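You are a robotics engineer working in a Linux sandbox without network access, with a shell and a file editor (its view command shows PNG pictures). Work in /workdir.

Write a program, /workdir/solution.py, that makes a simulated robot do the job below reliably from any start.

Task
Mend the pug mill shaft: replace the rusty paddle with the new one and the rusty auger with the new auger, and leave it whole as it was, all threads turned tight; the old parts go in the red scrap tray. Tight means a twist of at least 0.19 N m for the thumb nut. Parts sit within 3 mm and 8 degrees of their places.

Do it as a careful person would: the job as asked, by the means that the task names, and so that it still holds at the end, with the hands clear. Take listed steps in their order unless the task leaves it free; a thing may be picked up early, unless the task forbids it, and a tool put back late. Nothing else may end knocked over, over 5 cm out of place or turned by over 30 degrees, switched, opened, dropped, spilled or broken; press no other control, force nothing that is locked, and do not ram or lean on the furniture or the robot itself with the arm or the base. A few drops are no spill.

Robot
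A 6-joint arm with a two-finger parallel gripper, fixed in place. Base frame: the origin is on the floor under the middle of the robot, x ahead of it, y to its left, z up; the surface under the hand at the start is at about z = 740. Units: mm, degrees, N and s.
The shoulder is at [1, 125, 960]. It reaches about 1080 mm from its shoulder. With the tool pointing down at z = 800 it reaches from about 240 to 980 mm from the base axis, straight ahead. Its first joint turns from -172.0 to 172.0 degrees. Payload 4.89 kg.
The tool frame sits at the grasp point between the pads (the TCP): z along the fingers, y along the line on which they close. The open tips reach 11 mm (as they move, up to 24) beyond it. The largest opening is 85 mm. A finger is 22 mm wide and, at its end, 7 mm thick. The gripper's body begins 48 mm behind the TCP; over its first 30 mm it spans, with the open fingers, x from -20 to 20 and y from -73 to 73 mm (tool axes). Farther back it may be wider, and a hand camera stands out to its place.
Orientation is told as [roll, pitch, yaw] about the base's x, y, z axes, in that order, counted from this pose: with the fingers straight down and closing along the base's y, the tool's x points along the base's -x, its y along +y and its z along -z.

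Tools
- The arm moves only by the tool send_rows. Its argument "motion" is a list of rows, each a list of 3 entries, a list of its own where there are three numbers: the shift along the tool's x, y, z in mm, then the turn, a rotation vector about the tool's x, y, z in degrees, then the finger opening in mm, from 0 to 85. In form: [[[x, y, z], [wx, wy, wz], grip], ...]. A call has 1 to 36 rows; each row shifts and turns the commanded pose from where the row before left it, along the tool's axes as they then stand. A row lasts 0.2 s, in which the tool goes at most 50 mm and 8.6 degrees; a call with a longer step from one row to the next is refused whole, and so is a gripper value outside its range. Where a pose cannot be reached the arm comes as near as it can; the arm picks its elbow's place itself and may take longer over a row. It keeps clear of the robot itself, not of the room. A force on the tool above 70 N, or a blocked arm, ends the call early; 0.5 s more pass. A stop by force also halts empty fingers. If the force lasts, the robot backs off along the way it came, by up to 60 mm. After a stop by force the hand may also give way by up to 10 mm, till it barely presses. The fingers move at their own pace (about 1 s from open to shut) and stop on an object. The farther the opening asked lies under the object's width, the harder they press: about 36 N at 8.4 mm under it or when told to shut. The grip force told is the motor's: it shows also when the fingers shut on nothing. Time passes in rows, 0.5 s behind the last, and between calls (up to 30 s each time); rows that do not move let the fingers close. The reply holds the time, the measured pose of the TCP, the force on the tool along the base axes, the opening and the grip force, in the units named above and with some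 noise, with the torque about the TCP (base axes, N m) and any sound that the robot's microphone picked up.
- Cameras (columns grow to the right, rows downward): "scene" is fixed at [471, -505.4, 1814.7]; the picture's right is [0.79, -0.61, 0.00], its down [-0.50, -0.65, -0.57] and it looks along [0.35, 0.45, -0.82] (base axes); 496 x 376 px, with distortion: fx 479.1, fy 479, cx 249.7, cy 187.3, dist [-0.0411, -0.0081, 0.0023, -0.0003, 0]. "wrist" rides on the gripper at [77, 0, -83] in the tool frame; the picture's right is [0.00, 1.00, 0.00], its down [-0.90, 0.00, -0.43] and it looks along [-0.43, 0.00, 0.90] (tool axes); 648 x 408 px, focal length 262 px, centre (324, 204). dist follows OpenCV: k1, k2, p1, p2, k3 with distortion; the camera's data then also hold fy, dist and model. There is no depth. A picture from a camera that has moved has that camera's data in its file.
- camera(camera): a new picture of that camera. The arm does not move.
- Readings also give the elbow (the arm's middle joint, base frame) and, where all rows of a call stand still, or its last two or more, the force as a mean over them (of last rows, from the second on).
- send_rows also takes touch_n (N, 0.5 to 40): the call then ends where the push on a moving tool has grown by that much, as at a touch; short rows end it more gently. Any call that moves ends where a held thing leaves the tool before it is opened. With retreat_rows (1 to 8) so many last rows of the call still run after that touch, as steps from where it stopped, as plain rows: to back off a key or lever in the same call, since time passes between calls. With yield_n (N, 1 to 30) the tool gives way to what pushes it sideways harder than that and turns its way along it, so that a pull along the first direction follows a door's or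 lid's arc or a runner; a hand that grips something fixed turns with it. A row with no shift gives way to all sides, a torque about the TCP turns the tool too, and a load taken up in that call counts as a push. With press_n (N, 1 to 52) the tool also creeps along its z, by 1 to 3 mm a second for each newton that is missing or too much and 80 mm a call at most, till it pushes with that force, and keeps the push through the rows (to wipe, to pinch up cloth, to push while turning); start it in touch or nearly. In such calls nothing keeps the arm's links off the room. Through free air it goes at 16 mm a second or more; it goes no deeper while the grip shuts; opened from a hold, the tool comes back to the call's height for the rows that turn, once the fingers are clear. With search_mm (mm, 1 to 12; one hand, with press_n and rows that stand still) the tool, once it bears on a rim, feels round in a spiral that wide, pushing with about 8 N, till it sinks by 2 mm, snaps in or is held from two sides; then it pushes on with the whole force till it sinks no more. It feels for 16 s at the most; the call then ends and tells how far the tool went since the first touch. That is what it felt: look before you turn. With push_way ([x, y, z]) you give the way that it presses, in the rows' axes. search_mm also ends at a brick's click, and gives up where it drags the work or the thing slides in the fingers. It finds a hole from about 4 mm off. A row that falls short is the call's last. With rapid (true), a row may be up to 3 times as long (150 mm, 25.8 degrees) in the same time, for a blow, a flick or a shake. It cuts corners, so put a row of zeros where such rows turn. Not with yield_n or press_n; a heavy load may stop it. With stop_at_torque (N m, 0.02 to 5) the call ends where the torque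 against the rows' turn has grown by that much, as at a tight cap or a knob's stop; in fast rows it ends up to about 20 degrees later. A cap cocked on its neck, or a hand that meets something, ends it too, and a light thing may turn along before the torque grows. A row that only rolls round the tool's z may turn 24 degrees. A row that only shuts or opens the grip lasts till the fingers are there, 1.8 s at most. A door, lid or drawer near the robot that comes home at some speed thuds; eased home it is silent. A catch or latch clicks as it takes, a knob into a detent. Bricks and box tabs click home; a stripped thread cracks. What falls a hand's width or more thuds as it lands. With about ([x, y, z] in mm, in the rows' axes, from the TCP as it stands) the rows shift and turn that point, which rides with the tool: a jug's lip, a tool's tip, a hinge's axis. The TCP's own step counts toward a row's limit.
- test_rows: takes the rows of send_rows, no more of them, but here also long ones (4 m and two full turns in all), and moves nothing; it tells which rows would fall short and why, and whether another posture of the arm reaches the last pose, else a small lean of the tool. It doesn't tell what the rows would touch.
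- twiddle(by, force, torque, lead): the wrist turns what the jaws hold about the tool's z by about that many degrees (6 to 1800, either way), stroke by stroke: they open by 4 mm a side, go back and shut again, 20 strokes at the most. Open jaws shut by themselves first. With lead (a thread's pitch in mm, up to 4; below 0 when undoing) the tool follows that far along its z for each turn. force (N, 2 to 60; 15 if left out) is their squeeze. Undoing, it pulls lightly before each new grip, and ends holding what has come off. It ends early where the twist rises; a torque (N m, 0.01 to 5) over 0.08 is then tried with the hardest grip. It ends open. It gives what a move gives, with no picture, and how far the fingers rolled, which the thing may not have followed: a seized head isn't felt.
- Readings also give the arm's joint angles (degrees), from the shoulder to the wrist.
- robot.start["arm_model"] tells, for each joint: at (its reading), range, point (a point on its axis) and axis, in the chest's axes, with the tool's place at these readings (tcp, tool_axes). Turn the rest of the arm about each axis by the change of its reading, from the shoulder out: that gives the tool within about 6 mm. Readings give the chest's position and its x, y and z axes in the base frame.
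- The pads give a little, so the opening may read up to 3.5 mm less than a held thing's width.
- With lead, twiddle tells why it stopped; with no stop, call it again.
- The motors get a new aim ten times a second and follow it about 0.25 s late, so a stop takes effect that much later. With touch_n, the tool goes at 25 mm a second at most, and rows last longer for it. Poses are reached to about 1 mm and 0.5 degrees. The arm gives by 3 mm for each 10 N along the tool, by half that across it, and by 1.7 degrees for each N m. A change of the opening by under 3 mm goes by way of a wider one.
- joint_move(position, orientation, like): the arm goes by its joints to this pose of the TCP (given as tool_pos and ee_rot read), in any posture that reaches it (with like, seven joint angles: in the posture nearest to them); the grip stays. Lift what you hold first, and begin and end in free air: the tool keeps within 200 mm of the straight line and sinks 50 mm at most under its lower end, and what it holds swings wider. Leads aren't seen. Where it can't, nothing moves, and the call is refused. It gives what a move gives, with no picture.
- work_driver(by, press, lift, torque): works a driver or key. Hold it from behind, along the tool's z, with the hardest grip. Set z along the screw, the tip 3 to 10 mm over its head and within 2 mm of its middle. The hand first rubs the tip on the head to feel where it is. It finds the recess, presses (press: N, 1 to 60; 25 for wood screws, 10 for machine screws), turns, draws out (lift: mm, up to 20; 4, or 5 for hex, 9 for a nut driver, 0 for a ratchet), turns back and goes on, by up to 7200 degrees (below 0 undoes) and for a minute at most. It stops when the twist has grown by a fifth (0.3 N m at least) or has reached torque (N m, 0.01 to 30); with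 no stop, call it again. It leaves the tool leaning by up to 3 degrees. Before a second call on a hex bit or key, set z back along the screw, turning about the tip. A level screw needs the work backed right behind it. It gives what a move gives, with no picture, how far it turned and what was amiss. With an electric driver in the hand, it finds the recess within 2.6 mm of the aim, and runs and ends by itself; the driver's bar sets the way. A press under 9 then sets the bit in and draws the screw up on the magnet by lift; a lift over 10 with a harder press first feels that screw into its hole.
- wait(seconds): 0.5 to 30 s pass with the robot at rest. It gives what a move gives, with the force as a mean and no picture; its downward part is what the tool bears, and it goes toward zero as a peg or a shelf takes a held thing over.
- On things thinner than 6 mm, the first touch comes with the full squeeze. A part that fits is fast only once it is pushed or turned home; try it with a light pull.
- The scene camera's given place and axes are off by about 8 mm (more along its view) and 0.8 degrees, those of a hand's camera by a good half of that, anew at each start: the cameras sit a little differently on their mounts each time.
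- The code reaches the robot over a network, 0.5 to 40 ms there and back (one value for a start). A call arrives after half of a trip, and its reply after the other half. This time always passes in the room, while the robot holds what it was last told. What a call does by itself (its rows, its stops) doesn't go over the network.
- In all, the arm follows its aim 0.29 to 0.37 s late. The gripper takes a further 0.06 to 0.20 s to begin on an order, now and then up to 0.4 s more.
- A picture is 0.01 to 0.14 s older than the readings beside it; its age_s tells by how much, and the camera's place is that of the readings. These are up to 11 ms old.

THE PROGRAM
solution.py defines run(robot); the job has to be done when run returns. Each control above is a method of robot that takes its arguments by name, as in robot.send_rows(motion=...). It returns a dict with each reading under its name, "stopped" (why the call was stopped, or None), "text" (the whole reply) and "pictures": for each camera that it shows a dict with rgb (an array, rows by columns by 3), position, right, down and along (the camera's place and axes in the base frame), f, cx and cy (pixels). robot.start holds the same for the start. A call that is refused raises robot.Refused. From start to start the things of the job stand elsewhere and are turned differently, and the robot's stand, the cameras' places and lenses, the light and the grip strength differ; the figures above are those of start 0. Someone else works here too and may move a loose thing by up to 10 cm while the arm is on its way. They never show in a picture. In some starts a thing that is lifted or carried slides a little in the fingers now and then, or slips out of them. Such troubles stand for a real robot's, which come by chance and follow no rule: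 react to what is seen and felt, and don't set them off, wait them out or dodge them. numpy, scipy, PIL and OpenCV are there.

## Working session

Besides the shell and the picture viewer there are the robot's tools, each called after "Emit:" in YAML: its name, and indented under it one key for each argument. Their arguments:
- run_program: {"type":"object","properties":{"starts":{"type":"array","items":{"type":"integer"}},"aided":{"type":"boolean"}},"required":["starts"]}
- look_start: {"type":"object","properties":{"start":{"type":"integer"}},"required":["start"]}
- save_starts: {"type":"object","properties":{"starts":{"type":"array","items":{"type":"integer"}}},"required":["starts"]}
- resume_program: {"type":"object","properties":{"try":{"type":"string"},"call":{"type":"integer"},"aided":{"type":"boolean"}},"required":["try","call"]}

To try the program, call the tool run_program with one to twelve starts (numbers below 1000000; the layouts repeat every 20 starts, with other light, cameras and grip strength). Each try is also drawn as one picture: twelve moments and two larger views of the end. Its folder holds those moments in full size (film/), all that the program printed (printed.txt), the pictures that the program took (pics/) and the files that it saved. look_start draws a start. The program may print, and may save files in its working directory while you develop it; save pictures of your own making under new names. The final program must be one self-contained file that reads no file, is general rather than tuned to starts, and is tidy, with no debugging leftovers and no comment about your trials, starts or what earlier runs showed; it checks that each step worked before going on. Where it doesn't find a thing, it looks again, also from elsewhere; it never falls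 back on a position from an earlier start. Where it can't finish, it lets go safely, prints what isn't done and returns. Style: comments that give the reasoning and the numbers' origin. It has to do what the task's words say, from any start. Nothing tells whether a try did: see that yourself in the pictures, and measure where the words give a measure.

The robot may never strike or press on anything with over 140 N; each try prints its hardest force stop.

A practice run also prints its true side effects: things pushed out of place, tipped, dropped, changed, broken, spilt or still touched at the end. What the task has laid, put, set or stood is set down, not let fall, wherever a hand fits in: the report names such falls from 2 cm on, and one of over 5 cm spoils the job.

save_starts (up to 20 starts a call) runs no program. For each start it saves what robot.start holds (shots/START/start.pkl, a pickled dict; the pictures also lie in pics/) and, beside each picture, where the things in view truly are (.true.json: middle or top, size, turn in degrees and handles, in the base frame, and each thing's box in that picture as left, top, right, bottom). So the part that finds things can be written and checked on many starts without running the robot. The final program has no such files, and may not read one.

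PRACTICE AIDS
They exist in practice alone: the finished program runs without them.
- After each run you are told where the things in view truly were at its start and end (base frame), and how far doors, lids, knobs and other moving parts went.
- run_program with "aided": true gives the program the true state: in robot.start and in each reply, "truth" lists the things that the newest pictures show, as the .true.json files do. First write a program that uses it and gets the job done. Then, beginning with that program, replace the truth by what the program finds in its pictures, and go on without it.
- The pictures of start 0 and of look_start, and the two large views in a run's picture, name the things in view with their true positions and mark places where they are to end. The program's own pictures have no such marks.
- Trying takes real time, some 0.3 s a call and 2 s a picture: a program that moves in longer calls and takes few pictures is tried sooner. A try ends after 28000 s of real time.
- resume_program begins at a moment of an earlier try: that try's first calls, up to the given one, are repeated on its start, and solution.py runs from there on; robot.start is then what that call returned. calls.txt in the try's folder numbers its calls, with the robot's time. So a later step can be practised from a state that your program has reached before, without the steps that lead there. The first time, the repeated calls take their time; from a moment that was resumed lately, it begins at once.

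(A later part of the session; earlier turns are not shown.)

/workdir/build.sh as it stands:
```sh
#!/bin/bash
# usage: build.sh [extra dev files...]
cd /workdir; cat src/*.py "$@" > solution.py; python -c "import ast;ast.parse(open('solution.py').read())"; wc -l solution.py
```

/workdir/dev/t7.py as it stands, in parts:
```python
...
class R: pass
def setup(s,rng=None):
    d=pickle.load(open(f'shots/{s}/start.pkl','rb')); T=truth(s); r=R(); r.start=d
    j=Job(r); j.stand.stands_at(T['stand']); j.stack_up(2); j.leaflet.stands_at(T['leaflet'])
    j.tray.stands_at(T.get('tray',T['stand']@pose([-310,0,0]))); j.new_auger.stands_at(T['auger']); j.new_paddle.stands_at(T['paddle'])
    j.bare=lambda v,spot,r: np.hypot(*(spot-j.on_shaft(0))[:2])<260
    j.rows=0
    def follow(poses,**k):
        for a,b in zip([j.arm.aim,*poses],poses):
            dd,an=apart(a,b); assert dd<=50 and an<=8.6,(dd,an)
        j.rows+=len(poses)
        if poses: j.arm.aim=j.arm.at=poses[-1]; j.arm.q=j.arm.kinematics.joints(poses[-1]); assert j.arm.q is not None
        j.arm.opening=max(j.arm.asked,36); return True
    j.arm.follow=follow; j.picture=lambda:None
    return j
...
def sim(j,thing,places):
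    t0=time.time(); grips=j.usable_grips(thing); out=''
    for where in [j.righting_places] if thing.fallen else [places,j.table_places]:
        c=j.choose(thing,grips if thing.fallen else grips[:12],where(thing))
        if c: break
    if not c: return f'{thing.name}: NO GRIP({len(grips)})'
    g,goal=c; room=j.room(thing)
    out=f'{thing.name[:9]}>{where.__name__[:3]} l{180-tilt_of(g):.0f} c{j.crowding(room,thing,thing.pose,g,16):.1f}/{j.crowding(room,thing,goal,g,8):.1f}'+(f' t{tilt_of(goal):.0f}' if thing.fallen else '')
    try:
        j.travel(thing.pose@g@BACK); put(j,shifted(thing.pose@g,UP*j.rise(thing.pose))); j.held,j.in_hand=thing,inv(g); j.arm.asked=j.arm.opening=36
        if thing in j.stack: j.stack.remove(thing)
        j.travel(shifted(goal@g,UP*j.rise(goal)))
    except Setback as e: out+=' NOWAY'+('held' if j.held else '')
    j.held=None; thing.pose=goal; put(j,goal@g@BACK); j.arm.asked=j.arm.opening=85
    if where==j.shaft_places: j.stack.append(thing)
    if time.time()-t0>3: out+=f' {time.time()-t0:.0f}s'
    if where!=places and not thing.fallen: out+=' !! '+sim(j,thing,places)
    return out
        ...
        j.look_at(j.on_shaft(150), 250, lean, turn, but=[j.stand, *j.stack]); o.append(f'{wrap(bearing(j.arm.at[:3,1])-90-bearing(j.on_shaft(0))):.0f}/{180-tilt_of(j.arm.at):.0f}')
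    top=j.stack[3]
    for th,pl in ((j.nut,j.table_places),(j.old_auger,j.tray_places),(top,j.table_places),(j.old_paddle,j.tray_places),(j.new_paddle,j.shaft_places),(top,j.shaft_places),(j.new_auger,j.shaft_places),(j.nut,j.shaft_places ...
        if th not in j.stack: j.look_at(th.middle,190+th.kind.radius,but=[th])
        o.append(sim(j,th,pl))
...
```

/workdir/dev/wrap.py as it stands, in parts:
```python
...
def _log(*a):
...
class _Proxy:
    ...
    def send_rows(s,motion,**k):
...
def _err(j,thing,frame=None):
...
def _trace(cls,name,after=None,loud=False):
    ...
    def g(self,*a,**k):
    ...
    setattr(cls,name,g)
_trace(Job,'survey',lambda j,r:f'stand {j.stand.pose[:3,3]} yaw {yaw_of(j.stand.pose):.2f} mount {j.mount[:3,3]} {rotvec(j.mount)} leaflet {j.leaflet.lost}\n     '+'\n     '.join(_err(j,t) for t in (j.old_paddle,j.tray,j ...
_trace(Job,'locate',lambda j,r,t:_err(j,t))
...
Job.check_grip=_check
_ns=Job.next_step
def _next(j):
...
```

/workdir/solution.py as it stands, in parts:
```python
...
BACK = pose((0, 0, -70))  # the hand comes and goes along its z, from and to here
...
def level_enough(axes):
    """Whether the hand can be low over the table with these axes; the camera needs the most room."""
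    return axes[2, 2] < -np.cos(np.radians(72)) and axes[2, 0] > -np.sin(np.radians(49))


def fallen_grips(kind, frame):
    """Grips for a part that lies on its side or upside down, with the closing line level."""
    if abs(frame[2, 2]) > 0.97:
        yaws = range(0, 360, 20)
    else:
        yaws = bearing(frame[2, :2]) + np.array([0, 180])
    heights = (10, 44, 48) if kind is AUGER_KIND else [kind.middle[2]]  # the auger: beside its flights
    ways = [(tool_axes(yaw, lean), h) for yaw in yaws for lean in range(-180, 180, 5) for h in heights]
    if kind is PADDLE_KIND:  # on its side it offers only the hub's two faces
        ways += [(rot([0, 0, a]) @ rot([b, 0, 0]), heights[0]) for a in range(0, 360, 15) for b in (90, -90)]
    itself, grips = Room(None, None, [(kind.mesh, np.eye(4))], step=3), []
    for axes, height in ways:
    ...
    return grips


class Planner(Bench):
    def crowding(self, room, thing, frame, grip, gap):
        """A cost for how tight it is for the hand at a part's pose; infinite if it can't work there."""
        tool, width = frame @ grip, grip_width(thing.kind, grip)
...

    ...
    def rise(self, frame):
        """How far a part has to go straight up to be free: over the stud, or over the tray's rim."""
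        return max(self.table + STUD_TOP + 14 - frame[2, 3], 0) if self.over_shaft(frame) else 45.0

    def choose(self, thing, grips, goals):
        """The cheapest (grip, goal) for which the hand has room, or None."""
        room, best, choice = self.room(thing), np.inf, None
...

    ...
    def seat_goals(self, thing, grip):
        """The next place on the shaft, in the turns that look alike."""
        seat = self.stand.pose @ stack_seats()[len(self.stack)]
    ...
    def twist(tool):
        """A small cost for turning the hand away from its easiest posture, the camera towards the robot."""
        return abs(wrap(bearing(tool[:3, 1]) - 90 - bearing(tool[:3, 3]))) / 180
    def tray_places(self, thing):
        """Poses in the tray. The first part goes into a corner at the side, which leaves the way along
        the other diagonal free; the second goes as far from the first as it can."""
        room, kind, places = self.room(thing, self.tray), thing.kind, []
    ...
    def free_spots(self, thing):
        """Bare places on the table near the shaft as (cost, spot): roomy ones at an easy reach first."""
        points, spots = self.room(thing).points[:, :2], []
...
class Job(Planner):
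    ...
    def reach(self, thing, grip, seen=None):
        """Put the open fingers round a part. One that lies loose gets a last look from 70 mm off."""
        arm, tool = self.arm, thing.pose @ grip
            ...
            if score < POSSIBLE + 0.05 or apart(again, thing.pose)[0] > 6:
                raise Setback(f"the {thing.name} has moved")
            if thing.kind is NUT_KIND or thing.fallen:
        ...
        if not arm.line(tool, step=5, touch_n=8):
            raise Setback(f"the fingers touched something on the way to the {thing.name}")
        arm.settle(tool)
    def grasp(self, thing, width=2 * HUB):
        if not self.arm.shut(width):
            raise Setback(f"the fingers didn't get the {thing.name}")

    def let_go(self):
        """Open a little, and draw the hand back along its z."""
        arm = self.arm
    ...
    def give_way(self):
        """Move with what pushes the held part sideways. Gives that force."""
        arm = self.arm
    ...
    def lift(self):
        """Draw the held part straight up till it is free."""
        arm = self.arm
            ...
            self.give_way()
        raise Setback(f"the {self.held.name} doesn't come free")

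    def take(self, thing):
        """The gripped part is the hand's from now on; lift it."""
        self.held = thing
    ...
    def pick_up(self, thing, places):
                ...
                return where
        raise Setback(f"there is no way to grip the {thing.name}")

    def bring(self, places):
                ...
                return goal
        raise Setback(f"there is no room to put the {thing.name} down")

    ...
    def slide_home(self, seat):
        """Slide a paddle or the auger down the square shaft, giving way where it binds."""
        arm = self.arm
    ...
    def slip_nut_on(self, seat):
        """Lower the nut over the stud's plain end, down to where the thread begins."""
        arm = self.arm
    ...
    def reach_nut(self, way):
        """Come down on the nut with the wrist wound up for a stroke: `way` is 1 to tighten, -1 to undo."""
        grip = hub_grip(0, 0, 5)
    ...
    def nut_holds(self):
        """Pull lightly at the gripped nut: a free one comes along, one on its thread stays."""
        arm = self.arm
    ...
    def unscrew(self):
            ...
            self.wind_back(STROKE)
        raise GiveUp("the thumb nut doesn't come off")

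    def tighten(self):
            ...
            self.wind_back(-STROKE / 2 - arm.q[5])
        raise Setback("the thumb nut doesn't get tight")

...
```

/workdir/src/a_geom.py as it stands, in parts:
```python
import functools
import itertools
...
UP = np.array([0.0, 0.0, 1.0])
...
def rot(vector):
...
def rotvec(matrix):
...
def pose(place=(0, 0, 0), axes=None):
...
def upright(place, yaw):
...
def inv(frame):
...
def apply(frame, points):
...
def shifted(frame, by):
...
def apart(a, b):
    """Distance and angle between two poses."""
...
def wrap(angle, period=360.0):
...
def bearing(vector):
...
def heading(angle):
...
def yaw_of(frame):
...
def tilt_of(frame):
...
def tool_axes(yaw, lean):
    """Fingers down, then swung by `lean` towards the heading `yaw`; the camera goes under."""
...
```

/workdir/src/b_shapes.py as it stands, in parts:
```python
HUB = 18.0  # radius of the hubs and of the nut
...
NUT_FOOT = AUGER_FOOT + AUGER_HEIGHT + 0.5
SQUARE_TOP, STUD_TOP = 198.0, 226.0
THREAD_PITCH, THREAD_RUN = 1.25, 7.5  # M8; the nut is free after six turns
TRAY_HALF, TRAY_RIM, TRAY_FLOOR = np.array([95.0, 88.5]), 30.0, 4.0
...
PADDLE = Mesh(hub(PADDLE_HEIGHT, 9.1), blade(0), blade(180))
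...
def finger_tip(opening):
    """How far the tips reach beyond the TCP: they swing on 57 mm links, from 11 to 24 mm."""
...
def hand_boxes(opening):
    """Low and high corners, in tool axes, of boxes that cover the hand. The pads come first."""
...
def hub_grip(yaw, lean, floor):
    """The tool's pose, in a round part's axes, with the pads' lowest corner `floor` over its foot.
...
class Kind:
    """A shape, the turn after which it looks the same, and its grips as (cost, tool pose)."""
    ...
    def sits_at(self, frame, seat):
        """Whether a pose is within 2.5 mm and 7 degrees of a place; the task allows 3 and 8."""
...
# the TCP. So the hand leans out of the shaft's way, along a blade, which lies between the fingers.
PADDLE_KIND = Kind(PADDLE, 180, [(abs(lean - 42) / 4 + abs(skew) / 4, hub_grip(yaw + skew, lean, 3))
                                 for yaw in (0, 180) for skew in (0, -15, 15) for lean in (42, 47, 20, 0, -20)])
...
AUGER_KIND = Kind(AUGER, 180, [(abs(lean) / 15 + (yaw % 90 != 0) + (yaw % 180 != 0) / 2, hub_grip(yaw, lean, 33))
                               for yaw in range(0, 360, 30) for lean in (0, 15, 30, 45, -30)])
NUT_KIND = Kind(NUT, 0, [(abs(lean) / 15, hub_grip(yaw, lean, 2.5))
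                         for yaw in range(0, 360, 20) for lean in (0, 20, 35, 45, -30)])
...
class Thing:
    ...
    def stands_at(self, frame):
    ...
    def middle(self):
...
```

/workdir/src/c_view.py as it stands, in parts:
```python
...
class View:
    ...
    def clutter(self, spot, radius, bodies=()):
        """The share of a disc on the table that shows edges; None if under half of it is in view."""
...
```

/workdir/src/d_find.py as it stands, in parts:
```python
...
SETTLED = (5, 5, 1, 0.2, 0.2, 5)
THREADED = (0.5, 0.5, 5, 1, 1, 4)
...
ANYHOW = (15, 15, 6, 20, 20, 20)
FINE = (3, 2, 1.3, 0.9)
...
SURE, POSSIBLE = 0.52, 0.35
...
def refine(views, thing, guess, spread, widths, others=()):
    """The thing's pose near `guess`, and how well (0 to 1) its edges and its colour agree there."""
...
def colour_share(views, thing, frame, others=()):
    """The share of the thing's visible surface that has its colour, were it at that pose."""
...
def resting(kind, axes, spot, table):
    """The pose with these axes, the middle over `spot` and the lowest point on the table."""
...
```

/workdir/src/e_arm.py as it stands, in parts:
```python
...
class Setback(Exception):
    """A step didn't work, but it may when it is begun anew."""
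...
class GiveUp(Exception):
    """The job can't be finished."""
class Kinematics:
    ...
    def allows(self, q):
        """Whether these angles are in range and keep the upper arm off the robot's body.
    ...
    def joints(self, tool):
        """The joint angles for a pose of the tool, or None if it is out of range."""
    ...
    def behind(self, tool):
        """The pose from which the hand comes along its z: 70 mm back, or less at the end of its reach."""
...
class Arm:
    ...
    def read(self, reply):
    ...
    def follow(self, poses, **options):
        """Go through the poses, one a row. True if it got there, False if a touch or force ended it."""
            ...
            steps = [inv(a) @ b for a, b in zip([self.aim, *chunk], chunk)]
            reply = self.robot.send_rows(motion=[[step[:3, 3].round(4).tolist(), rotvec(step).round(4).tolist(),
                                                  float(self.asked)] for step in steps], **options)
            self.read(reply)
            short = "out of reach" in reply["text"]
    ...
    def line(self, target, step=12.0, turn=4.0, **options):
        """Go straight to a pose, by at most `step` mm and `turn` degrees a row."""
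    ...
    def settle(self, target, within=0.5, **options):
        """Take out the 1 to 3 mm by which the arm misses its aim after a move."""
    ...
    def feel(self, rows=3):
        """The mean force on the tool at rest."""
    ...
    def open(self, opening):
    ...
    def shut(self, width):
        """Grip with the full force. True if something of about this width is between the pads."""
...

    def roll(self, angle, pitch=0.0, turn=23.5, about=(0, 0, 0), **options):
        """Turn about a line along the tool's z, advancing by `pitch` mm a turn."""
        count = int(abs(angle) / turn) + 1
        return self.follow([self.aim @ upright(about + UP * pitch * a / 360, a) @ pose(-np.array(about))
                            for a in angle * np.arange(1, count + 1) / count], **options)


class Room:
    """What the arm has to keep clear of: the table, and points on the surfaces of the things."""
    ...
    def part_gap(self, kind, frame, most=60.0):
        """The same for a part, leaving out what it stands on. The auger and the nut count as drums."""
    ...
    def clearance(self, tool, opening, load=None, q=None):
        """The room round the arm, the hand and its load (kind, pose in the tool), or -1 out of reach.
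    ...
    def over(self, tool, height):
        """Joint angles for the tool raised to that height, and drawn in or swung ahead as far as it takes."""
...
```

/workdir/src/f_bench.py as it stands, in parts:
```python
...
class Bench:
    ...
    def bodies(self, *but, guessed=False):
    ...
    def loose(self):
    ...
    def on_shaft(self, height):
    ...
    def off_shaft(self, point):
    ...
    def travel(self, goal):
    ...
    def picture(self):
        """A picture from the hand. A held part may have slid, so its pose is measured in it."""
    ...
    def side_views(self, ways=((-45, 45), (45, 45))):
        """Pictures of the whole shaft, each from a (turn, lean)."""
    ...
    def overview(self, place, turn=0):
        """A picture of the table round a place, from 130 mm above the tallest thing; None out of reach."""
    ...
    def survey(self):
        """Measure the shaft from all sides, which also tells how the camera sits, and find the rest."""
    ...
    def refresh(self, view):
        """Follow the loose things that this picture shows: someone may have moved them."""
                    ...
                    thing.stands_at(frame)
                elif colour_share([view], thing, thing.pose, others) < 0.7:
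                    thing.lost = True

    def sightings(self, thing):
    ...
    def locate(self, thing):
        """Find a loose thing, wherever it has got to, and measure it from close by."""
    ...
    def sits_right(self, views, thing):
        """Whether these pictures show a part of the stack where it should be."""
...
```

```bash
cd /workdir; python - <<'EOF'
p='src/f_bench.py'; s=open(p).read()
s=s.replace('''                elif colour_share([view], thing, thing.pose, others) < 0.7:
                    thing.lost = True
''','''                elif thing is self.tray and colour_share([view], thing, thing.pose, others) < 0.8:
                    thing.lost = True
''')
open(p,'w').write(s)
EOF
cat > src/g_job.py <<'EOF'


# ---------------------------------------------------------------------------------------------
# Choosing grips and places
# ---------------------------------------------------------------------------------------------

TAKE_GAP, LEAVE_GAP = 16, 8  # how much wider than the part the fingers are on the way in, and out


def grip_width(kind, grip):
    return kind.high[2] if abs(grip[2, 1]) > 0.7 else 2 * HUB


def level_enough(axes):
    """Whether the hand can be low over the table with these axes; the camera needs the most room."""
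    return axes[2, 2] < -np.cos(np.radians(72)) and axes[2, 0] > -np.sin(np.radians(49))


def fallen_grips(kind, frame):
    """Grips for a part that lies on its side or upside down, with the closing line level."""
    if abs(frame[2, 2]) > 0.97:
        yaws = range(0, 360, 20)
    else:
        yaws = bearing(frame[2, :2]) + np.array([0, 180])
    heights = (10, 44, 48) if kind is AUGER_KIND else [kind.middle[2]]  # the auger: beside its flights
    ways = [(tool_axes(yaw, lean), h) for yaw in yaws for lean in range(-180, 180, 5) for h in heights]
    if kind is PADDLE_KIND:  # on its side it offers only the hub's two faces
        ways += [(rot([0, 0, a]) @ rot([b, 0, 0]), heights[0]) for a in range(0, 360, 15) for b in (90, -90)]
    itself, grips = Room(None, None, [(kind.mesh, np.eye(4))], step=3), []
    for axes, height in ways:
        width = grip_width(kind, axes)
        # The tips reach 8 mm past the hub's middle; 3 mm on a face, since one of them will end underneath.
        depth = 8 if width == 2 * HUB else 3
        grip = pose(height * UP - axes[:, 2] * (finger_tip(width) - depth), axes)
        if level_enough(frame[:3, :3] @ axes) and all(
                itself.gap(grip, hand_boxes(width + more)) > 1.5 for more in (4, TAKE_GAP)):
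            grips.append((0.0, grip))
    return grips


def twist(tool):
    """A small cost for turning the hand away from its easiest posture, the camera towards the robot."""
    return abs(wrap(bearing(tool[:3, 1]) - 90 - bearing(tool[:3, 3]))) / 180


class Planner(Bench):
    """Each of the `..._places` gives, for a part, a function from a grip to (cost, the part's pose)."""

    def __init__(self, robot):
        super().__init__(robot)
        self.taken = []  # spots on the table that turned out not to be bare

    def over_shaft(self, frame):
        return self.off_shaft(frame[:3, 3]) < 12  # as far as a bore can be off the stud

    def rise(self, frame):
        """How far a part has to go straight up to be free: over the stud, or over the tray's rim."""
        return max(self.table + STUD_TOP + 14 - frame[2, 3], 0) if self.over_shaft(frame) else TRAY_RIM + 15

    def crowding(self, room, thing, frame, grip, gap):
        """A cost for how tight it is for the hand at a part's pose; infinite if it can't work there."""
        tool, width = frame @ grip, grip_width(thing.kind, grip)
        rise = UP * self.rise(frame)
        stops = [(tool, gap), (room.kinematics.behind(tool), gap), (shifted(tool, rise), 0),
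                 (tool @ pose(-20 * UP), gap), (shifted(tool, rise / 2), 0)]
        if any(room.kinematics.joints(stop) is None for stop, _ in stops):
            return np.inf
        least = 20.0
        for stop, more in stops:
            least = min(least, room.clearance(stop, width + more))
            if least < 1.5:
                return np.inf
        return 20 / least - 1

    def choose(self, thing, grips, goals):
        """The cheapest (grip, goal) for which the hand has room, or None."""
        room, lowest, choice = self.room(thing), np.inf, None
        pairs = [(a + b, grip, goal) for a, grip in grips for b, goal in goals(grip)]
        for cost, grip, goal in sorted(pairs, key=lambda pair: pair[0]):
            if cost > lowest - 0.2:
                break
            cost += self.crowding(room, thing, goal, grip, LEAVE_GAP)
            if cost < lowest:
                lowest, choice = cost, (grip, goal)
        return choice

    def usable_grips(self, thing):
        """The grips for which there is room where the part is now, as (cost, grip), the cheapest first."""
        room, kind, grips = self.room(thing), thing.kind, []
        for cost, grip in kind.grips + (fallen_grips(kind, thing.pose) if thing.fallen else []):
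            cost += self.crowding(room, thing, thing.pose, grip, TAKE_GAP)
            if cost < np.inf:
                way = np.abs(room.kinematics.joints(thing.pose @ grip) - self.arm.q).max()
                grips.append((cost + way / 400, grip))
        return sorted(grips, key=lambda pair: pair[0])

    def shaft_places(self, thing):
        """The next place on the shaft, in the turns that look alike."""
        seat = self.seat(len(self.stack))
        places = [seat @ upright((0, 0, 0), yaw) for yaw in range(0, 360, thing.kind.period or 30)]
        return lambda grip: [(twist(frame @ grip), frame) for frame in places]

    def in_tray(self, thing):
        if thing is self.held or thing.lost or self.tray.pose is None:
            return False
        corners = apply(inv(self.tray.pose) @ thing.pose, thing.kind.mesh.corners)
        return (np.abs(corners[:, :2]) < TRAY_HALF).all() and corners[:, 2].min() < TRAY_FLOOR + 10

    def tray_places(self, thing):
        """Poses in the tray. The first part goes into a corner at the side, which leaves the way along
        the other diagonal free; the second goes as far from the first as it can."""
        room, kind, places = self.room(thing, self.tray), thing.kind, []
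        first = not (self.in_tray(self.old_auger) or self.in_tray(self.old_paddle))
        aside = heading(bearing(self.tray.middle) + 90)
        for yaw in range(0, 360, 15 if kind is PADDLE_KIND else 30):
            # The floor ends 7 mm inside the rim; 5 mm more are left for error.
            play = TRAY_HALF - 12 - np.abs(kind.mesh.corners @ rot([0, 0, yaw]).T)[:, :2].max(0)
            for share in itertools.product((-1, 1) if kind is AUGER_KIND else (-1, -0.6, 0, 0.6, 1), repeat=2):
                frame = self.tray.pose @ upright([*(play * share), TRAY_FLOOR], yaw)
                gap = room.part_gap(kind, frame)
                if gap > 4:
                    worth = abs((frame[:3, 3] - self.tray.middle) @ aside) if first else min(gap, 30)
                    places.append((-worth / 20, frame))
        return lambda grip: [(cost + twist(frame @ grip), frame) for cost, frame in places]

    def free_spots(self, thing):
        """Bare places on the table near the shaft as (cost, spot): roomy ones at an easy reach first."""
        points, spots = np.vstack([self.room(thing).points, *self.taken])[:, :2], []
        for radius, angle in itertools.product(range(150, 351, 40), range(0, 360, 10)):
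            spot = self.on_shaft(0) + radius * heading(angle)
            space = np.hypot(*(points - spot[:2]).T).min() - thing.kind.radius
            if space < 30:
                continue
            # An edge within 90 mm may be the table's.
            shares = [share for share in (view.clutter(spot, 90) for view in self.plans) if share is not None]
            if min(shares, default=1) < 0.02:
                awkward = abs(np.hypot(*spot[:2]) - 620) / 150 + max(0, abs(bearing(spot)) - 70) / 10
                spots.append((max(0, 100 - space) / 25 + awkward + radius / 200, spot))
        return sorted(spots, key=lambda pair: pair[0])

    def table_places(self, thing):
        """Upright poses on the table. A paddle has to lie so that the leaning hand can take it again."""
        room, places = self.room(thing), []
        for (cost, spot), turn in itertools.product(self.free_spots(thing)[:30], range(-60, 91, 30)):
            frame = upright(spot, bearing(spot) + turn)
            if thing.kind is PADDLE_KIND:
                cost += abs(turn) / 30 + self.crowding(room, thing, frame, LEANING_GRIP, TAKE_GAP)
            if cost < np.inf:
                places += [(cost, frame), (cost, frame @ upright((0, 0, 0), 180))]
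        return lambda grip: [(cost + twist(frame @ grip), frame) for cost, frame in places]

    def righting_places(self, thing):
        """Poses on the table, as nearly upright as the grip allows. From a small tilt the part
        settles on its foot; from a large one it lies ready for a better grip."""
        spots = self.free_spots(thing)[:16:4]

        def goals(grip):
            hinge = grip[:3, 1] * [1, 1, 0] if abs(grip[2, 1]) < 0.7 else np.array([1.0, 0, 0])
            hinge /= np.linalg.norm(hinge)
            tilts = [t for t in sorted(range(-90, 91, 10), key=abs) if level_enough(rot(t * hinge) @ grip[:3, :3])]
            return [(cost + abs(t) / 4, resting(thing.kind, rot([0, 0, yaw]) @ rot(t * hinge), spot, self.table))
                    for t in tilts[:8] for yaw in range(0, 360, 45) for cost, spot in spots]

        return goals


# ---------------------------------------------------------------------------------------------
# Handling
# ---------------------------------------------------------------------------------------------

TIGHT = 0.31  # N m: the task asks for 0.19, and a reading has about 0.03 of noise
STROKE = 328  # degrees: nearly all that the last joint can roll


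class Fitter(Planner):
    def __init__(self, robot):
        super().__init__(robot)
        self.engaged = False  # the fingers are round a part, so the hand can only leave along its z
        self.amiss = None     # a part on the shaft that has to come off and go on again
        self.tight = False

    @property
    def held_pose(self):
        return self.arm.at @ self.in_hand

    def last_look(self, thing):
        """From just behind the grip, see that a loose part is still there, and measure it once more."""
        view, others = self.picture(), self.bodies(thing)
        spread = ANYHOW if thing.fallen else SETTLED
        frame, _ = refine([thing.seen, view], thing, thing.pose, spread, FINE, others)
        alone, score = refine([view], thing, frame, np.ones(6), FINE[1:], others)
        if score < POSSIBLE + 0.05 or apart(alone, thing.pose)[0] > 6:
            raise Setback(f"the {thing.name} has moved")
        if thing.kind is NUT_KIND or thing.fallen:  # keep the axes that the grip was chosen for
            frame = shifted(thing.pose, apply(frame, thing.kind.middle) - thing.middle)
        thing.pose = frame

    def reach(self, thing, grip):
        """Put the open fingers round a part."""
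        arm = self.arm
        self.travel(arm.kinematics.behind(thing.pose @ grip))
        if thing not in self.stack:
            self.last_look(thing)
        arm.open(grip_width(thing.kind, grip) + TAKE_GAP)
        self.engaged = True
        if not arm.line(thing.pose @ grip, step=5, touch_n=8):
            raise Setback(f"the fingers touched something on the way to the {thing.name}")
        arm.settle(thing.pose @ grip)

    def grasp(self, thing, width=2 * HUB):
        if not self.arm.shut(width):
            raise Setback(f"the fingers didn't get the {thing.name}")

    def let_go(self):
        """Open a little, and draw the hand back along its z."""
        arm = self.arm
        if self.held is not None:
            self.held.pose, self.held = self.held_pose, None
        arm.open(max(arm.asked, (arm.held_width or 2 * HUB) + LEAVE_GAP))
        self.engaged = False
        clear = arm.kinematics.behind(arm.aim)
        arm.line(arm.aim @ pose(-20 * UP), step=7)
        arm.line(clear, step=17)

    def note_slip(self):
        """The held part has fallen: onto the shaft if it was over it, else onto the table."""
        thing, frame = self.held, self.held_pose
        foot = self.table + (SQUARE_TOP if self.off_shaft(frame[:3, 3]) < 30 else 0)
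        thing.pose = shifted(frame, UP * min(foot - frame[2, 3], 0))
        thing.lost, thing.fallen, self.held = True, True, None

    def give_way(self):
        """Move with what pushes the held part sideways."""
        arm = self.arm
        push = arm.feel() * [1, 1, 0]
        if np.linalg.norm(push) > 2.5:  # well above the noise of a mean
            arm.line(shifted(arm.aim, push * min(1.5 * arm.SIDEWAYS_GIVE, 2.5 / np.linalg.norm(push))))

    def lift(self):
        """Draw the held part straight up till it is free."""
        arm = self.arm
        top = arm.at[2, 3] + self.rise(self.held_pose)
        for _ in range(8):
            if arm.line(shifted(arm.aim, UP * (top - arm.aim[2, 3])), step=5, touch_n=20):
                self.engaged = False
                return
            self.give_way()
        raise Setback(f"the {self.held.name} doesn't come free")

    def take(self, thing):
        """The gripped part is the hand's from now on; lift it."""
        self.held = thing
        self.in_hand = self.as_gripped = inv(self.arm.at) @ thing.pose
        if thing in self.stack:
            self.stack.remove(thing)
        if thing is self.amiss:
            self.amiss = None
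        self.lift()
        if self.over_shaft(thing.pose):  # had it slid down in the fingers, it would still be on the stud
            self.picture()
            if self.rise(self.held_pose) > 4:
                self.lift()

    def pick_up(self, thing, places):
        """Pick a part up for these places or, failing that, for the table. Gives the ones chosen."""
        grips = self.usable_grips(thing)
        for where in [self.righting_places] if thing.fallen else [places, self.table_places]:
            choice = self.choose(thing, grips if thing.fallen else grips[:12], where(thing))
            if choice is not None:
                self.reach(thing, choice[0])
                self.grasp(thing, grip_width(thing.kind, choice[0]))
                self.take(thing)
                return where
        raise Setback(f"there is no way to grip the {thing.name}")

    def bring(self, places):
        """Carry the held part over one of these places, and see that the place is still as it was."""
        thing = self.held
        for _ in range(5):
            choice = self.choose(thing, [(0, inv(self.in_hand))], places(thing))
            if choice is None:
                break
            grip, goal = choice
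            hover = shifted(goal @ grip, UP * self.rise(goal))
            self.travel(hover if self.over_shaft(goal) else self.vantage(hover))
            before = {other: other.pose for other in self.loose() if not other.lost}
            view = self.picture()
            self.refresh(view)
            if self.tray.lost and places == self.tray_places:
                self.locate(self.tray)
            elif any(apart(other.pose, frame)[0] > 6 for other, frame in before.items()):
                continue
            elif places not in (self.tray_places, self.shaft_places) and self.occupied(view, thing, goal):
                self.taken.append(goal[:3, 3])
            elif self.crowding(self.room(), thing, goal, inv(self.in_hand), LEAVE_GAP) < np.inf:
                return goal
        raise Setback(f"there is no room to put the {thing.name} down")

    def vantage(self, hover):
        """A pose a little farther back, from which the camera sees past the held part, if there is one."""
        farther = self.arm.kinematics.behind(hover)
        return hover if self.room().clearance(farther, self.arm.opening) < 15 else farther

    def occupied(self, view, thing, goal):
        share = view.clutter(np.append(goal[:2, 3], self.table), thing.kind.radius + 10, self.bodies())
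        return share is not None and share > 0.08

    def touch_down(self, goal):
        """Lower the held part till the table or the tray bears it."""
        for above, step, touch in ((self.rise(goal), 10, 8), (5, 5, 5), (-8, 1.5, 4)):
            if not self.arm.line(shifted(goal @ inv(self.in_hand), UP * above), step=step, touch_n=touch):
                break
        return abs(self.held_pose[2, 3] - goal[2, 3]) < 6.5

    def line_up(self, seat, height):
        """Hold the part exactly in line with its seat, with its foot at that height on the shaft."""
        tool = shifted(seat @ inv(self.in_hand), UP * (self.table + height - seat[2, 3]))
        arrived = self.arm.line(tool, step=5, touch_n=6)
        if arrived:
            self.arm.settle(tool)
        return arrived

    def slide_home(self, seat):
        """Slide a paddle or the auger down the square shaft, giving way where it binds."""
        arm = self.arm
        if not (self.line_up(seat, STUD_TOP + 4) and self.line_up(seat, SQUARE_TOP + 9)):
            return False
        for _ in range(8):
            left = self.held_pose[2, 3] - seat[2, 3]
            arm.line(shifted(arm.aim, -UP * min(left + 3, 30)), step=4 if left > 27 else 2, touch_n=8)
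            if self.held_pose[2, 3] - seat[2, 3] < 1.5:
                return True
            self.give_way()
        self.picture()  # it may be home all the same, having slid down in the fingers
        return self.held.kind.sits_at(self.held_pose, seat)

    def slip_nut_on(self, seat):
        """Lower the nut over the stud's plain end, down to where the thread begins."""
        arm, thread = self.arm, seat[2, 3] + THREAD_RUN
        self.line_up(seat, STUD_TOP + 3)
        arm.line(shifted(arm.aim, UP * (thread - 2 - self.held_pose[2, 3])), step=1.5, touch_n=4)
        if self.held_pose[2, 3] > thread + 3:
            arm.follow([arm.aim] * 5, press_n=8, search_mm=4, push_way=(-arm.aim[2, :3]).tolist())
            arm.aim = arm.at
        return self.held_pose[2, 3] < thread + 3

    def put(self, places):
        """Put the held part at one of these places, and let go."""
        thing = self.held
        if places != self.shaft_places:
            lower = self.touch_down
        else:
            lower = self.slip_nut_on if thing is self.nut else self.slide_home
        for _ in range(3):
            goal = self.bring(places)
            self.engaged = True
            if lower(goal):
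                break
            self.lift()
        else:
            raise Setback(f"the {thing.name} doesn't go down to its place")
        self.let_go()
        if places == self.shaft_places:
            thing.stands_at(shifted(goal, UP * THREAD_RUN * (thing is self.nut)))
            thing.lost = not self.sits_right([self.picture()], thing)
            if not thing.lost:
                self.stack.append(thing)
        else:
            thing.stands_at(pose([*thing.pose[:2, 3], goal[2, 3]], goal[:3, :3]))

    def move(self, thing, places):
        """Take a part to one of these places, or a step towards that: a look at it, or a better lie."""
        if thing not in self.stack and (thing.seen is None or thing.seen.tool is not self.arm.at):
            self.locate(thing)
        elif thing is self.nut and thing in self.stack:
            self.unscrew()
            self.put(places)
        else:
            self.put(self.pick_up(thing, places))

    def reach_nut(self, way):
        """Come down on the nut with the wrist wound up for a stroke: `way` is 1 to tighten, -1 to undo."""
        place, grip = self.nut.pose[:3, 3], hub_grip(0, 0, 5)
        q = self.arm.kinematics.joints(upright(place, bearing(place)) @ grip)
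        if q is None:
            raise GiveUp("the thumb nut is out of reach")
        self.nut.pose = upright(place, q[0] + way * STROKE / 2)
        self.reach(self.nut, grip)

    def wind_back(self, angle):
        self.arm.open(2 * HUB + 10)
        self.arm.roll(angle)

    def nut_holds(self):
        """Pull lightly at the gripped nut: a free one comes along, one on its thread stays."""
        arm = self.arm
        start = arm.at[2, 3]
        arm.line(shifted(arm.aim, UP * 7), step=1.5, touch_n=6)
        holds = arm.at[2, 3] - start < 3
        arm.line(shifted(arm.aim, UP * (start - arm.aim[2, 3])), step=3)
        return holds

    def thread_left(self):
        return self.nut.pose[2, 3] - self.table - NUT_FOOT

    def unscrew(self):
        self.tight = False
        self.reach_nut(-1)
        for _ in range(12):
            self.grasp(self.nut)
            self.arm.roll(-STROKE, THREAD_PITCH)
            self.nut.pose = shifted(self.nut.pose, UP * THREAD_PITCH * STROKE / 360)
            if self.thread_left() > THREAD_RUN - 1 and not self.nut_holds():
                self.take(self.nut)
                return
            self.wind_back(STROKE)
        raise GiveUp("the thumb nut doesn't come off")

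    def tighten(self):
        arm, nut, caught = self.arm, self.nut, False
        self.reach_nut(1)
        for stroke in range(14):
            self.grasp(nut)
            start = arm.q[5]
            # Slowly near the end: fast rows would run 20 degrees past the stop.
            turn = 23.5 if self.thread_left() > THREAD_PITCH else 8.0
            free = arm.roll(STROKE / 2 - start, THREAD_PITCH, turn, stop_at_torque=0.14)
            sunk = THREAD_PITCH * (arm.q[5] - start) / 360
            caught = caught or self.nut_holds()
            if caught:
                nut.pose = shifted(nut.pose, -UP * min(sunk, self.thread_left()))
                self.tight = not free and self.nip_up()
            if self.tight or (stroke > 1 and not caught):
                break
            self.wind_back(-STROKE / 2 - arm.q[5])
        self.let_go()
        if not self.tight:
            self.amiss = nut
            raise Setback("the thumb nut doesn't get tight")

    def nip_up(self):
        """Turn on in small steps; true when the mean of two readings in a row shows the nut tight."""
        arm, last = self.arm, 0.0
        for _ in range(25):
            if arm.q[5] > STROKE / 2:
                break
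            arm.roll(3.0)
            torque = -arm.moment @ arm.at[:3, 2]
            if (torque + last) / 2 > TIGHT:
                return True
            last = torque
        return False


# ---------------------------------------------------------------------------------------------
# The job
# ---------------------------------------------------------------------------------------------

class Job(Fitter):
    MOST_STEPS = 120  # the job takes about 15 when nothing goes wrong
    MOST_REPEATS = 5  # of one and the same setback

    def __init__(self, robot):
        super().__init__(robot)
        self.wanted = []   # the stack as it is to be
        self.redone = []   # parts that the last check has had put on anew
        self.checked = False

    def check_work(self):
        """Look the finished shaft and the tray over, and go clear."""
        views = self.side_views()
        for level, thing in enumerate(self.stack):
            thing.pose = self.seat(level)
        handled = self.stack[self.stack.index(self.new_paddle):]
        self.amiss = next((thing for thing in handled if not self.sits_right(views, thing)), None)
        if self.amiss is not None:
            trouble = GiveUp if self.amiss in self.redone else Setback
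            self.redone.append(self.amiss)
            raise trouble(f"the {self.amiss.name} doesn't sit at its place")
        for thing in (self.tray, self.old_auger, self.old_paddle):
            self.locate(thing)
        self.overview(self.on_shaft(0))
        self.checked = True

    def undone(self):
        tasks = [(self.in_tray(thing), f"the {thing.name} isn't in the scrap tray")
                 for thing in (self.old_paddle, self.old_auger)]
        tasks += [(thing in self.stack and thing is not self.amiss, f"the {thing.name} isn't at its place on the shaft")
                  for thing in self.wanted or (self.new_paddle, self.new_auger)]
        tasks += [(self.tight, "the thumb nut hasn't been tightened"), (self.checked, "the last check isn't passed")]
        return [text for done, text in tasks if not done]

    def free_hand(self):
        """After a setback: put down what is held, wherever there is room, and get the fingers clear."""
        if self.held is not None and not self.engaged:
            self.put(self.righting_places)
        elif self.held is not None:  # it is stuck where it was gripped or lowered, so it can't fall far
            self.held.lost = True
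            self.let_go()
        elif self.engaged:
            self.let_go()

    def next_step(self):
        """Do the first thing that is still to be done, going by what is known now."""
        self.free_hand()
        lost = [thing for thing in self.movable if thing.lost]
        scrap = [thing for thing in (self.old_auger, self.old_paddle)
                 if thing not in self.stack and not self.in_tray(thing)]
        if not self.wanted:
            self.survey()
            swap = {self.old_paddle: self.new_paddle, self.old_auger: self.new_auger}
            self.wanted = [swap.get(thing, thing) for thing in self.stack]
        elif lost:
            self.locate(lost[0])
        elif scrap:
            self.move(scrap[0], self.tray_places)
        elif self.stack != self.wanted[:len(self.stack)] or self.amiss is not None:
            top = self.stack[-1]
            self.move(top, self.table_places if top in self.wanted else self.tray_places)
        elif self.stack != self.wanted:
            self.move(self.wanted[len(self.stack)], self.shaft_places)
        elif not self.tight:
            self.tighten()
        else:
            self.check_work()

    def work(self):
        setbacks = collections.Counter()
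        for _ in range(self.MOST_STEPS):
            if not self.undone():
                return
            try:
                self.next_step()
            except Slipped:
                if self.held is not None:
                    print(f"Setback: the {self.held.name} slipped out of the fingers.")
                    self.note_slip()
            except Setback as trouble:
                print(f"Setback: {trouble}.")
                setbacks[str(trouble)] += 1
                if setbacks[str(trouble)] >= self.MOST_REPEATS:
                    raise GiveUp(trouble) from trouble
        raise GiveUp("the work doesn't get on")

    def withdraw(self):
        """End safely: set down what is held, at worst right below, and take the hand away."""
        with contextlib.suppress(Setback):
            self.free_hand()
        with contextlib.suppress(Setback):
            if self.held is not None:
                self.arm.line(shifted(self.arm.aim, UP * (self.table - self.held_pose[2, 3] - 10)), step=5, touch_n=5)
                self.let_go()
        with contextlib.suppress(Setback):
            self.overview(self.arm.at[:3, 3])


def run(robot):
    job = Job(robot)
    try:
        job.work()
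        print("The shaft is mended, and the old parts are in the scrap tray.")
    except GiveUp as reason:
        print(f"Giving up: {reason}.")
        job.withdraw()
        print(f"Not done: {'; '.join(job.undone())}.")
EOF
python - <<'EOF'
p='/workdir/src/a_geom.py'; s=open(p).read()
s=s.replace('import functools','''"""Mends the pug mill shaft.

The shaft carries four paddles, an auger and a thumb nut, one on top of the other. The program
measures it with the hand's camera, undoes the nut, and takes the parts off down to the rusty paddle:
rusty ones go into the scrap tray, good ones wait on the table. Then it builds the stack up again with
the new parts, tightens the nut by the measured torque, and looks the work over.

Things are found by fitting their shapes to the edges in pictures. Each step is chosen from what is
known at that moment, so a part that has slipped or been moved is simply looked for and taken again.
"""
import collections
import contextlib
import functools''',1)
open(p,'w').write(s)
p='/workdir/src/b_shapes.py'; s=open(p).read()
s=s.replace('''PADDLE_KIND = Kind(PADDLE''','''LEANING_GRIP = hub_grip(0, 42, 3)
PADDLE_KIND = Kind(PADDLE''')
open(p,'w').write(s)
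p='/workdir/src/e_arm.py'; s=open(p).read()
s=s.replace('''            reply = self.robot.send_rows(motion=[[step[:3, 3].round(4).tolist(), rotvec(step).round(4).tolist(),
                                                  float(self.asked)] for step in steps], **options)
''','''            rows = [[step[:3, 3].tolist(), rotvec(step).tolist(), float(self.asked)] for step in steps]
            try:
                reply = self.robot.send_rows(motion=rows, **options)
            except self.robot.Refused as refusal:
                raise Setback("the robot refused a move") from refusal
''')
s=s.replace('''    def roll(self, angle, pitch=0.0, turn=23.5, about=(0, 0, 0), **options):
        """Turn about a line along the tool's z, advancing by `pitch` mm a turn."""
        count = int(abs(angle) / turn) + 1
        return self.follow([self.aim @ upright(about + UP * pitch * a / 360, a) @ pose(-np.array(about))
                            for a in angle * np.arange(1, count + 1) / count], **options)
''','''    def roll(self, angle, pitch=0.0, turn=23.5, **options):
        """Turn about the tool's z, by at most `turn` a row, advancing by `pitch` mm a full turn."""
        count = int(abs(angle) / turn) + 1
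        return self.follow([self.aim @ upright(UP * pitch * a / 360, a)
                            for a in angle * np.arange(1, count + 1) / count], **options)
''')
s=s.replace("rows = [[step[:3, 3].tolist(), rotvec(step).tolist(), float(self.asked)] for step in steps]","rows = [[step[:3, 3].round(4).tolist(), rotvec(step).round(4).tolist(), float(self.asked)]\n                    for step in steps]")
open(p,'w').write(s)
EOF
```

```text
(no output)
```

```bash
cd /workdir; wc -l src/*; head -20 src/a_geom.py; grep -n "LEANING_GRIP\|def behind\|refused a move\|def roll" src/*.py; tail -15 src/g_job.py; ./build.sh
```

```text
  181 src/a_geom.py
  123 src/b_shapes.py
  206 src/c_view.py
  219 src/d_find.py
  267 src/e_arm.py
  286 src/f_bench.py
  565 src/g_job.py
 1847 total
"""Mends the pug mill shaft.

The shaft carries four paddles, an auger and a thumb nut, one on top of the other. The program
measures it with the hand's camera, undoes the nut, and takes the parts off down to the rusty paddle:
rusty ones go into the scrap tray, good ones wait on the table. Then it builds the stack up again with
the new parts, tightens the nut by the measured torque, and looks the work over.

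Things are found by fitting their shapes to the edges in pictures. Each step is chosen from what is
known at that moment, so a part that has slipped or been moved is simply looked for and taken again.
"""
import collections
import contextlib
import functools
import itertools

import cv2
import numpy as np
from scipy import ndimage
from scipy.spatial.distance import cdist
from scipy.spatial.transform import Rotation
src/b_shapes.py:99:LEANING_GRIP = hub_grip(0, 42, 3)
src/e_arm.py:64:    def behind(self, tool):
src/e_arm.py:114:                raise Setback("the robot refused a move") from refusal
src/e_arm.py:168:    def roll(self, angle, pitch=0.0, turn=23.5, **options):
src/g_job.py:147:                cost += abs(turn) / 30 + self.crowding(room, thing, frame, LEANING_GRIP, TAKE_GAP)
                self.arm.line(shifted(self.arm.aim, UP * (self.table - self.held_pose[2, 3] - 10)), step=5, touch_n=5)
                self.let_go()
        with contextlib.suppress(Setback):
            self.overview(self.arm.at[:3, 3])


def run(robot):
    job = Job(robot)
    try:
        job.work()
        print("The shaft is mended, and the old parts are in the scrap tray.")
    except GiveUp as reason:
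        print(f"Giving up: {reason}.")
        job.withdraw()
        print(f"Not done: {'; '.join(job.undone())}.")
1847 solution.py
```

```bash
cd /workdir; python - <<'EOF'
p='src/g_job.py'; s=open(p).read()
s=s.replace('''        elif self.held is not None:  # it is stuck where it was gripped or lowered, so it can't fall far
            self.held.lost = True
            self.let_go()
''','''        elif self.held is not None:
            self.lay_down()
''')
s=s.replace('''            if self.held is not None:
                self.arm.line(shifted(self.arm.aim, UP * (self.table - self.held_pose[2, 3] - 10)), step=5, touch_n=5)
                self.let_go()
''','''            if self.held is not None:
                self.lay_down()
''')
s=s.replace('''    def note_slip(self):''','''    def lay_down(self):
        """Lower the held part onto whatever is right below it, and let go."""
        self.arm.line(shifted(self.arm.aim, UP * (self.table - self.held_pose[2, 3] - 10)), step=5, touch_n=5)
        self.held.lost = self.held.fallen = True
        self.let_go()

    def note_slip(self):''')
s=s.replace('''        self.free_hand()
        lost = ''','''        self.checked = False
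        self.free_hand()
        lost = ''')
open(p,'w').write(s)

p='dev/wrap.py'; s=open(p).read()
a=s.index("_trace(Job,'survey'"); b=s.index("_ns=Job.next_step")
s=s[:a]+'''_trace(Job,'survey',lambda j,r:f'stand {j.stand.pose[:3,3]} yaw {yaw_of(j.stand.pose):.2f} mount {j.mount[:3,3]} {rotvec(j.mount)} leaflet {j.leaflet.lost or j.leaflet.middle}\\n     '+'\\n     '.join(_err(j,t) for t in (j.old_paddle,j.tray,j.new_auger,j.new_paddle)))
_trace(Job,'locate',lambda j,r,t:_err(j,t))
_trace(Job,'reach',lambda j,r,t,g,*a:_err(j,t)+f' lean {180-tilt_of(j.arm.at):.0f}')
_trace(Job,'choose',lambda j,r,*a:None if r is None else f'grip lean {180-tilt_of(r[0]):.0f} goal {r[1][:3,3]} yaw {yaw_of(r[1]):.0f} tilt {tilt_of(r[1]):.0f}')
for _n in ('move','tighten','lift','put','let_go','inspect','overview','unscrew','check_work','lay_down','withdraw'): _trace(Job,_n)
for _n in ('slide_home','slip_nut_on','touch_down'): _trace(Job,_n,lambda j,r,s:f'{r} off {j.held_pose[:3,3]-s[:3,3]}')
for _n in ('nut_holds','nip_up','seek_on_shaft'): _trace(Job,_n,lambda j,r,*a:r)
_trace(Job,'occupied',lambda j,r,v,t,g:f'{r} {v.clutter(np.append(g[:2,3],j.table),t.kind.radius+10,j.bodies())}')
def _sr(j,r,views,t):
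    f,s=refine(views,t,t.pose,THREADED,FINE,j.bodies(t)); d=inv(t.pose)@f
    return f'{r} {t.name} score {s:.2f} off {d[:3,3]} {rotvec(d)}'
_trace(Job,'sits_right',_sr)
_cg=Job.picture
def _check(j):
    b=j.in_hand; v=_cg(j)
    if j.held is not None:
        d=j.in_hand@inv(b); _log('  -> in hand slid',apply(d,[0,0,15])-[0,0,15],rotvec(d),_err(j,j.held,j.held_pose))
    return v
Job.picture=_check
_rf=Job.refresh
def _refresh(j,v):
    b={t:(t.pose,t.lost) for t in j.loose()}; _rf(j,v)
    for t,(P,l) in b.items():
        if t.lost and not l: _log('  -> refresh LOST',t.name)
        elif P is not None and apart(P,t.pose)[0]>4: _log('  -> refresh MOVED',round(apart(P,t.pose)[0]),_err(j,t))
Job.refresh=_refresh
'''+s[b:]
open(p,'w').write(s)

p='dev/t7.py'; s=open(p).read()
s=s.replace("j.bare=lambda v,spot,r: np.hypot(*(spot-j.on_shaft(0))[:2])<260","pl=R(); pl.clutter=lambda spot,r: float(np.hypot(*(spot-j.on_shaft(0))[:2])>280); j.plans=[pl]")
s=s.replace("j.travel(thing.pose@g@BACK)","j.travel(j.arm.kinematics.behind(thing.pose@g))").replace("put(j,goal@g@BACK)","put(j,j.arm.kinematics.behind(goal@g))")
s=s.replace("j.leaflet.stands_at(T['leaflet'])","j.leaflet.stands_at(T['leaflet']@pose([15,35,0]))")
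s=s.replace("    top=j.stack[3]\n","""    top=j.stack[3]
    ra=j.reach; j.reach=lambda t,g: j.travel(j.arm.kinematics.behind(t.pose@g)); j.reach_nut(-1); j.reach=ra
""")
open(p,'w').write(s)
EOF
(python dev/t7.py 8 9 10 11 4 0 1 2 3 5 > /tmp/a.txt 2>&1 &) ; time python dev/t7.py 16 6 7 12 13 14 15 17 18 19 > /tmp/b.txt 2>&1; sleep 8; cat /tmp/a.txt /tmp/b.txt | sed -e 's/^\([0-9]* [0-9]*\) .* thumb nut>tab/\1 nut/' | grep -- 'NO\|!!\|Error\|c[1-9][0-9]\|/[1-9][0-9]\|[0-9]s '; cat /tmp/a.txt /tmp/b.txt | wc -l; ./build.sh dev/wrap.py
```

```text
8 247 nut l0 c1.1/0.0 | rusty aug>tra l0 c0.3/0.0 | good padd>tab l42 c1.1/0.0 | rusty pad>tra l42 c1.1/3.9 NOWAY
7 526 nut l0 c1.1/0.0 | rusty aug>tra l0 c0.3/0.0 | good padd>tab l42 c1.1/0.0 | rusty pad>tra l42 c1.1/4.3 3s | new paddl>sha l42 c0.0/2.5 | good padd>sha l42 c0.0/2.5 | new auger>sha l0 c0.0/0.4 | thumb nut>sha l0 c0.0/2.4
13 522 nut l0 c1.0/0.0 | rusty aug>tra l15 c0.3/0.0 | good padd>tab l42 c1.1/0.0 | rusty pad>tra l42 c1.1/6.4 3s | new paddl>sha l42 c0.0/2.5 | good padd>sha l42 c0.0/2.5 | new auger>sha l0 c0.0/0.4 | thumb nut>sha l0 c0.0/2.4
15 494 nut l0 c1.0/0.0 | rusty aug>tra l0 c0.3/0.0 | good padd>tab l42 c1.1/0.0 | rusty pad>tra l42 c1.1/3.9 | new paddl>tab l20 c0.0/0.0 !! new paddl>sha l42 c0.0/2.5 | good padd>sha l42 c0.0/2.5 | new auger>sha l0 c0.0/0.4 | thumb nut>sha l0 c0.0/2.4
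20
1938 solution.py
real	1m22.065s
user	1m17.313s
sys	0m2.638s
```

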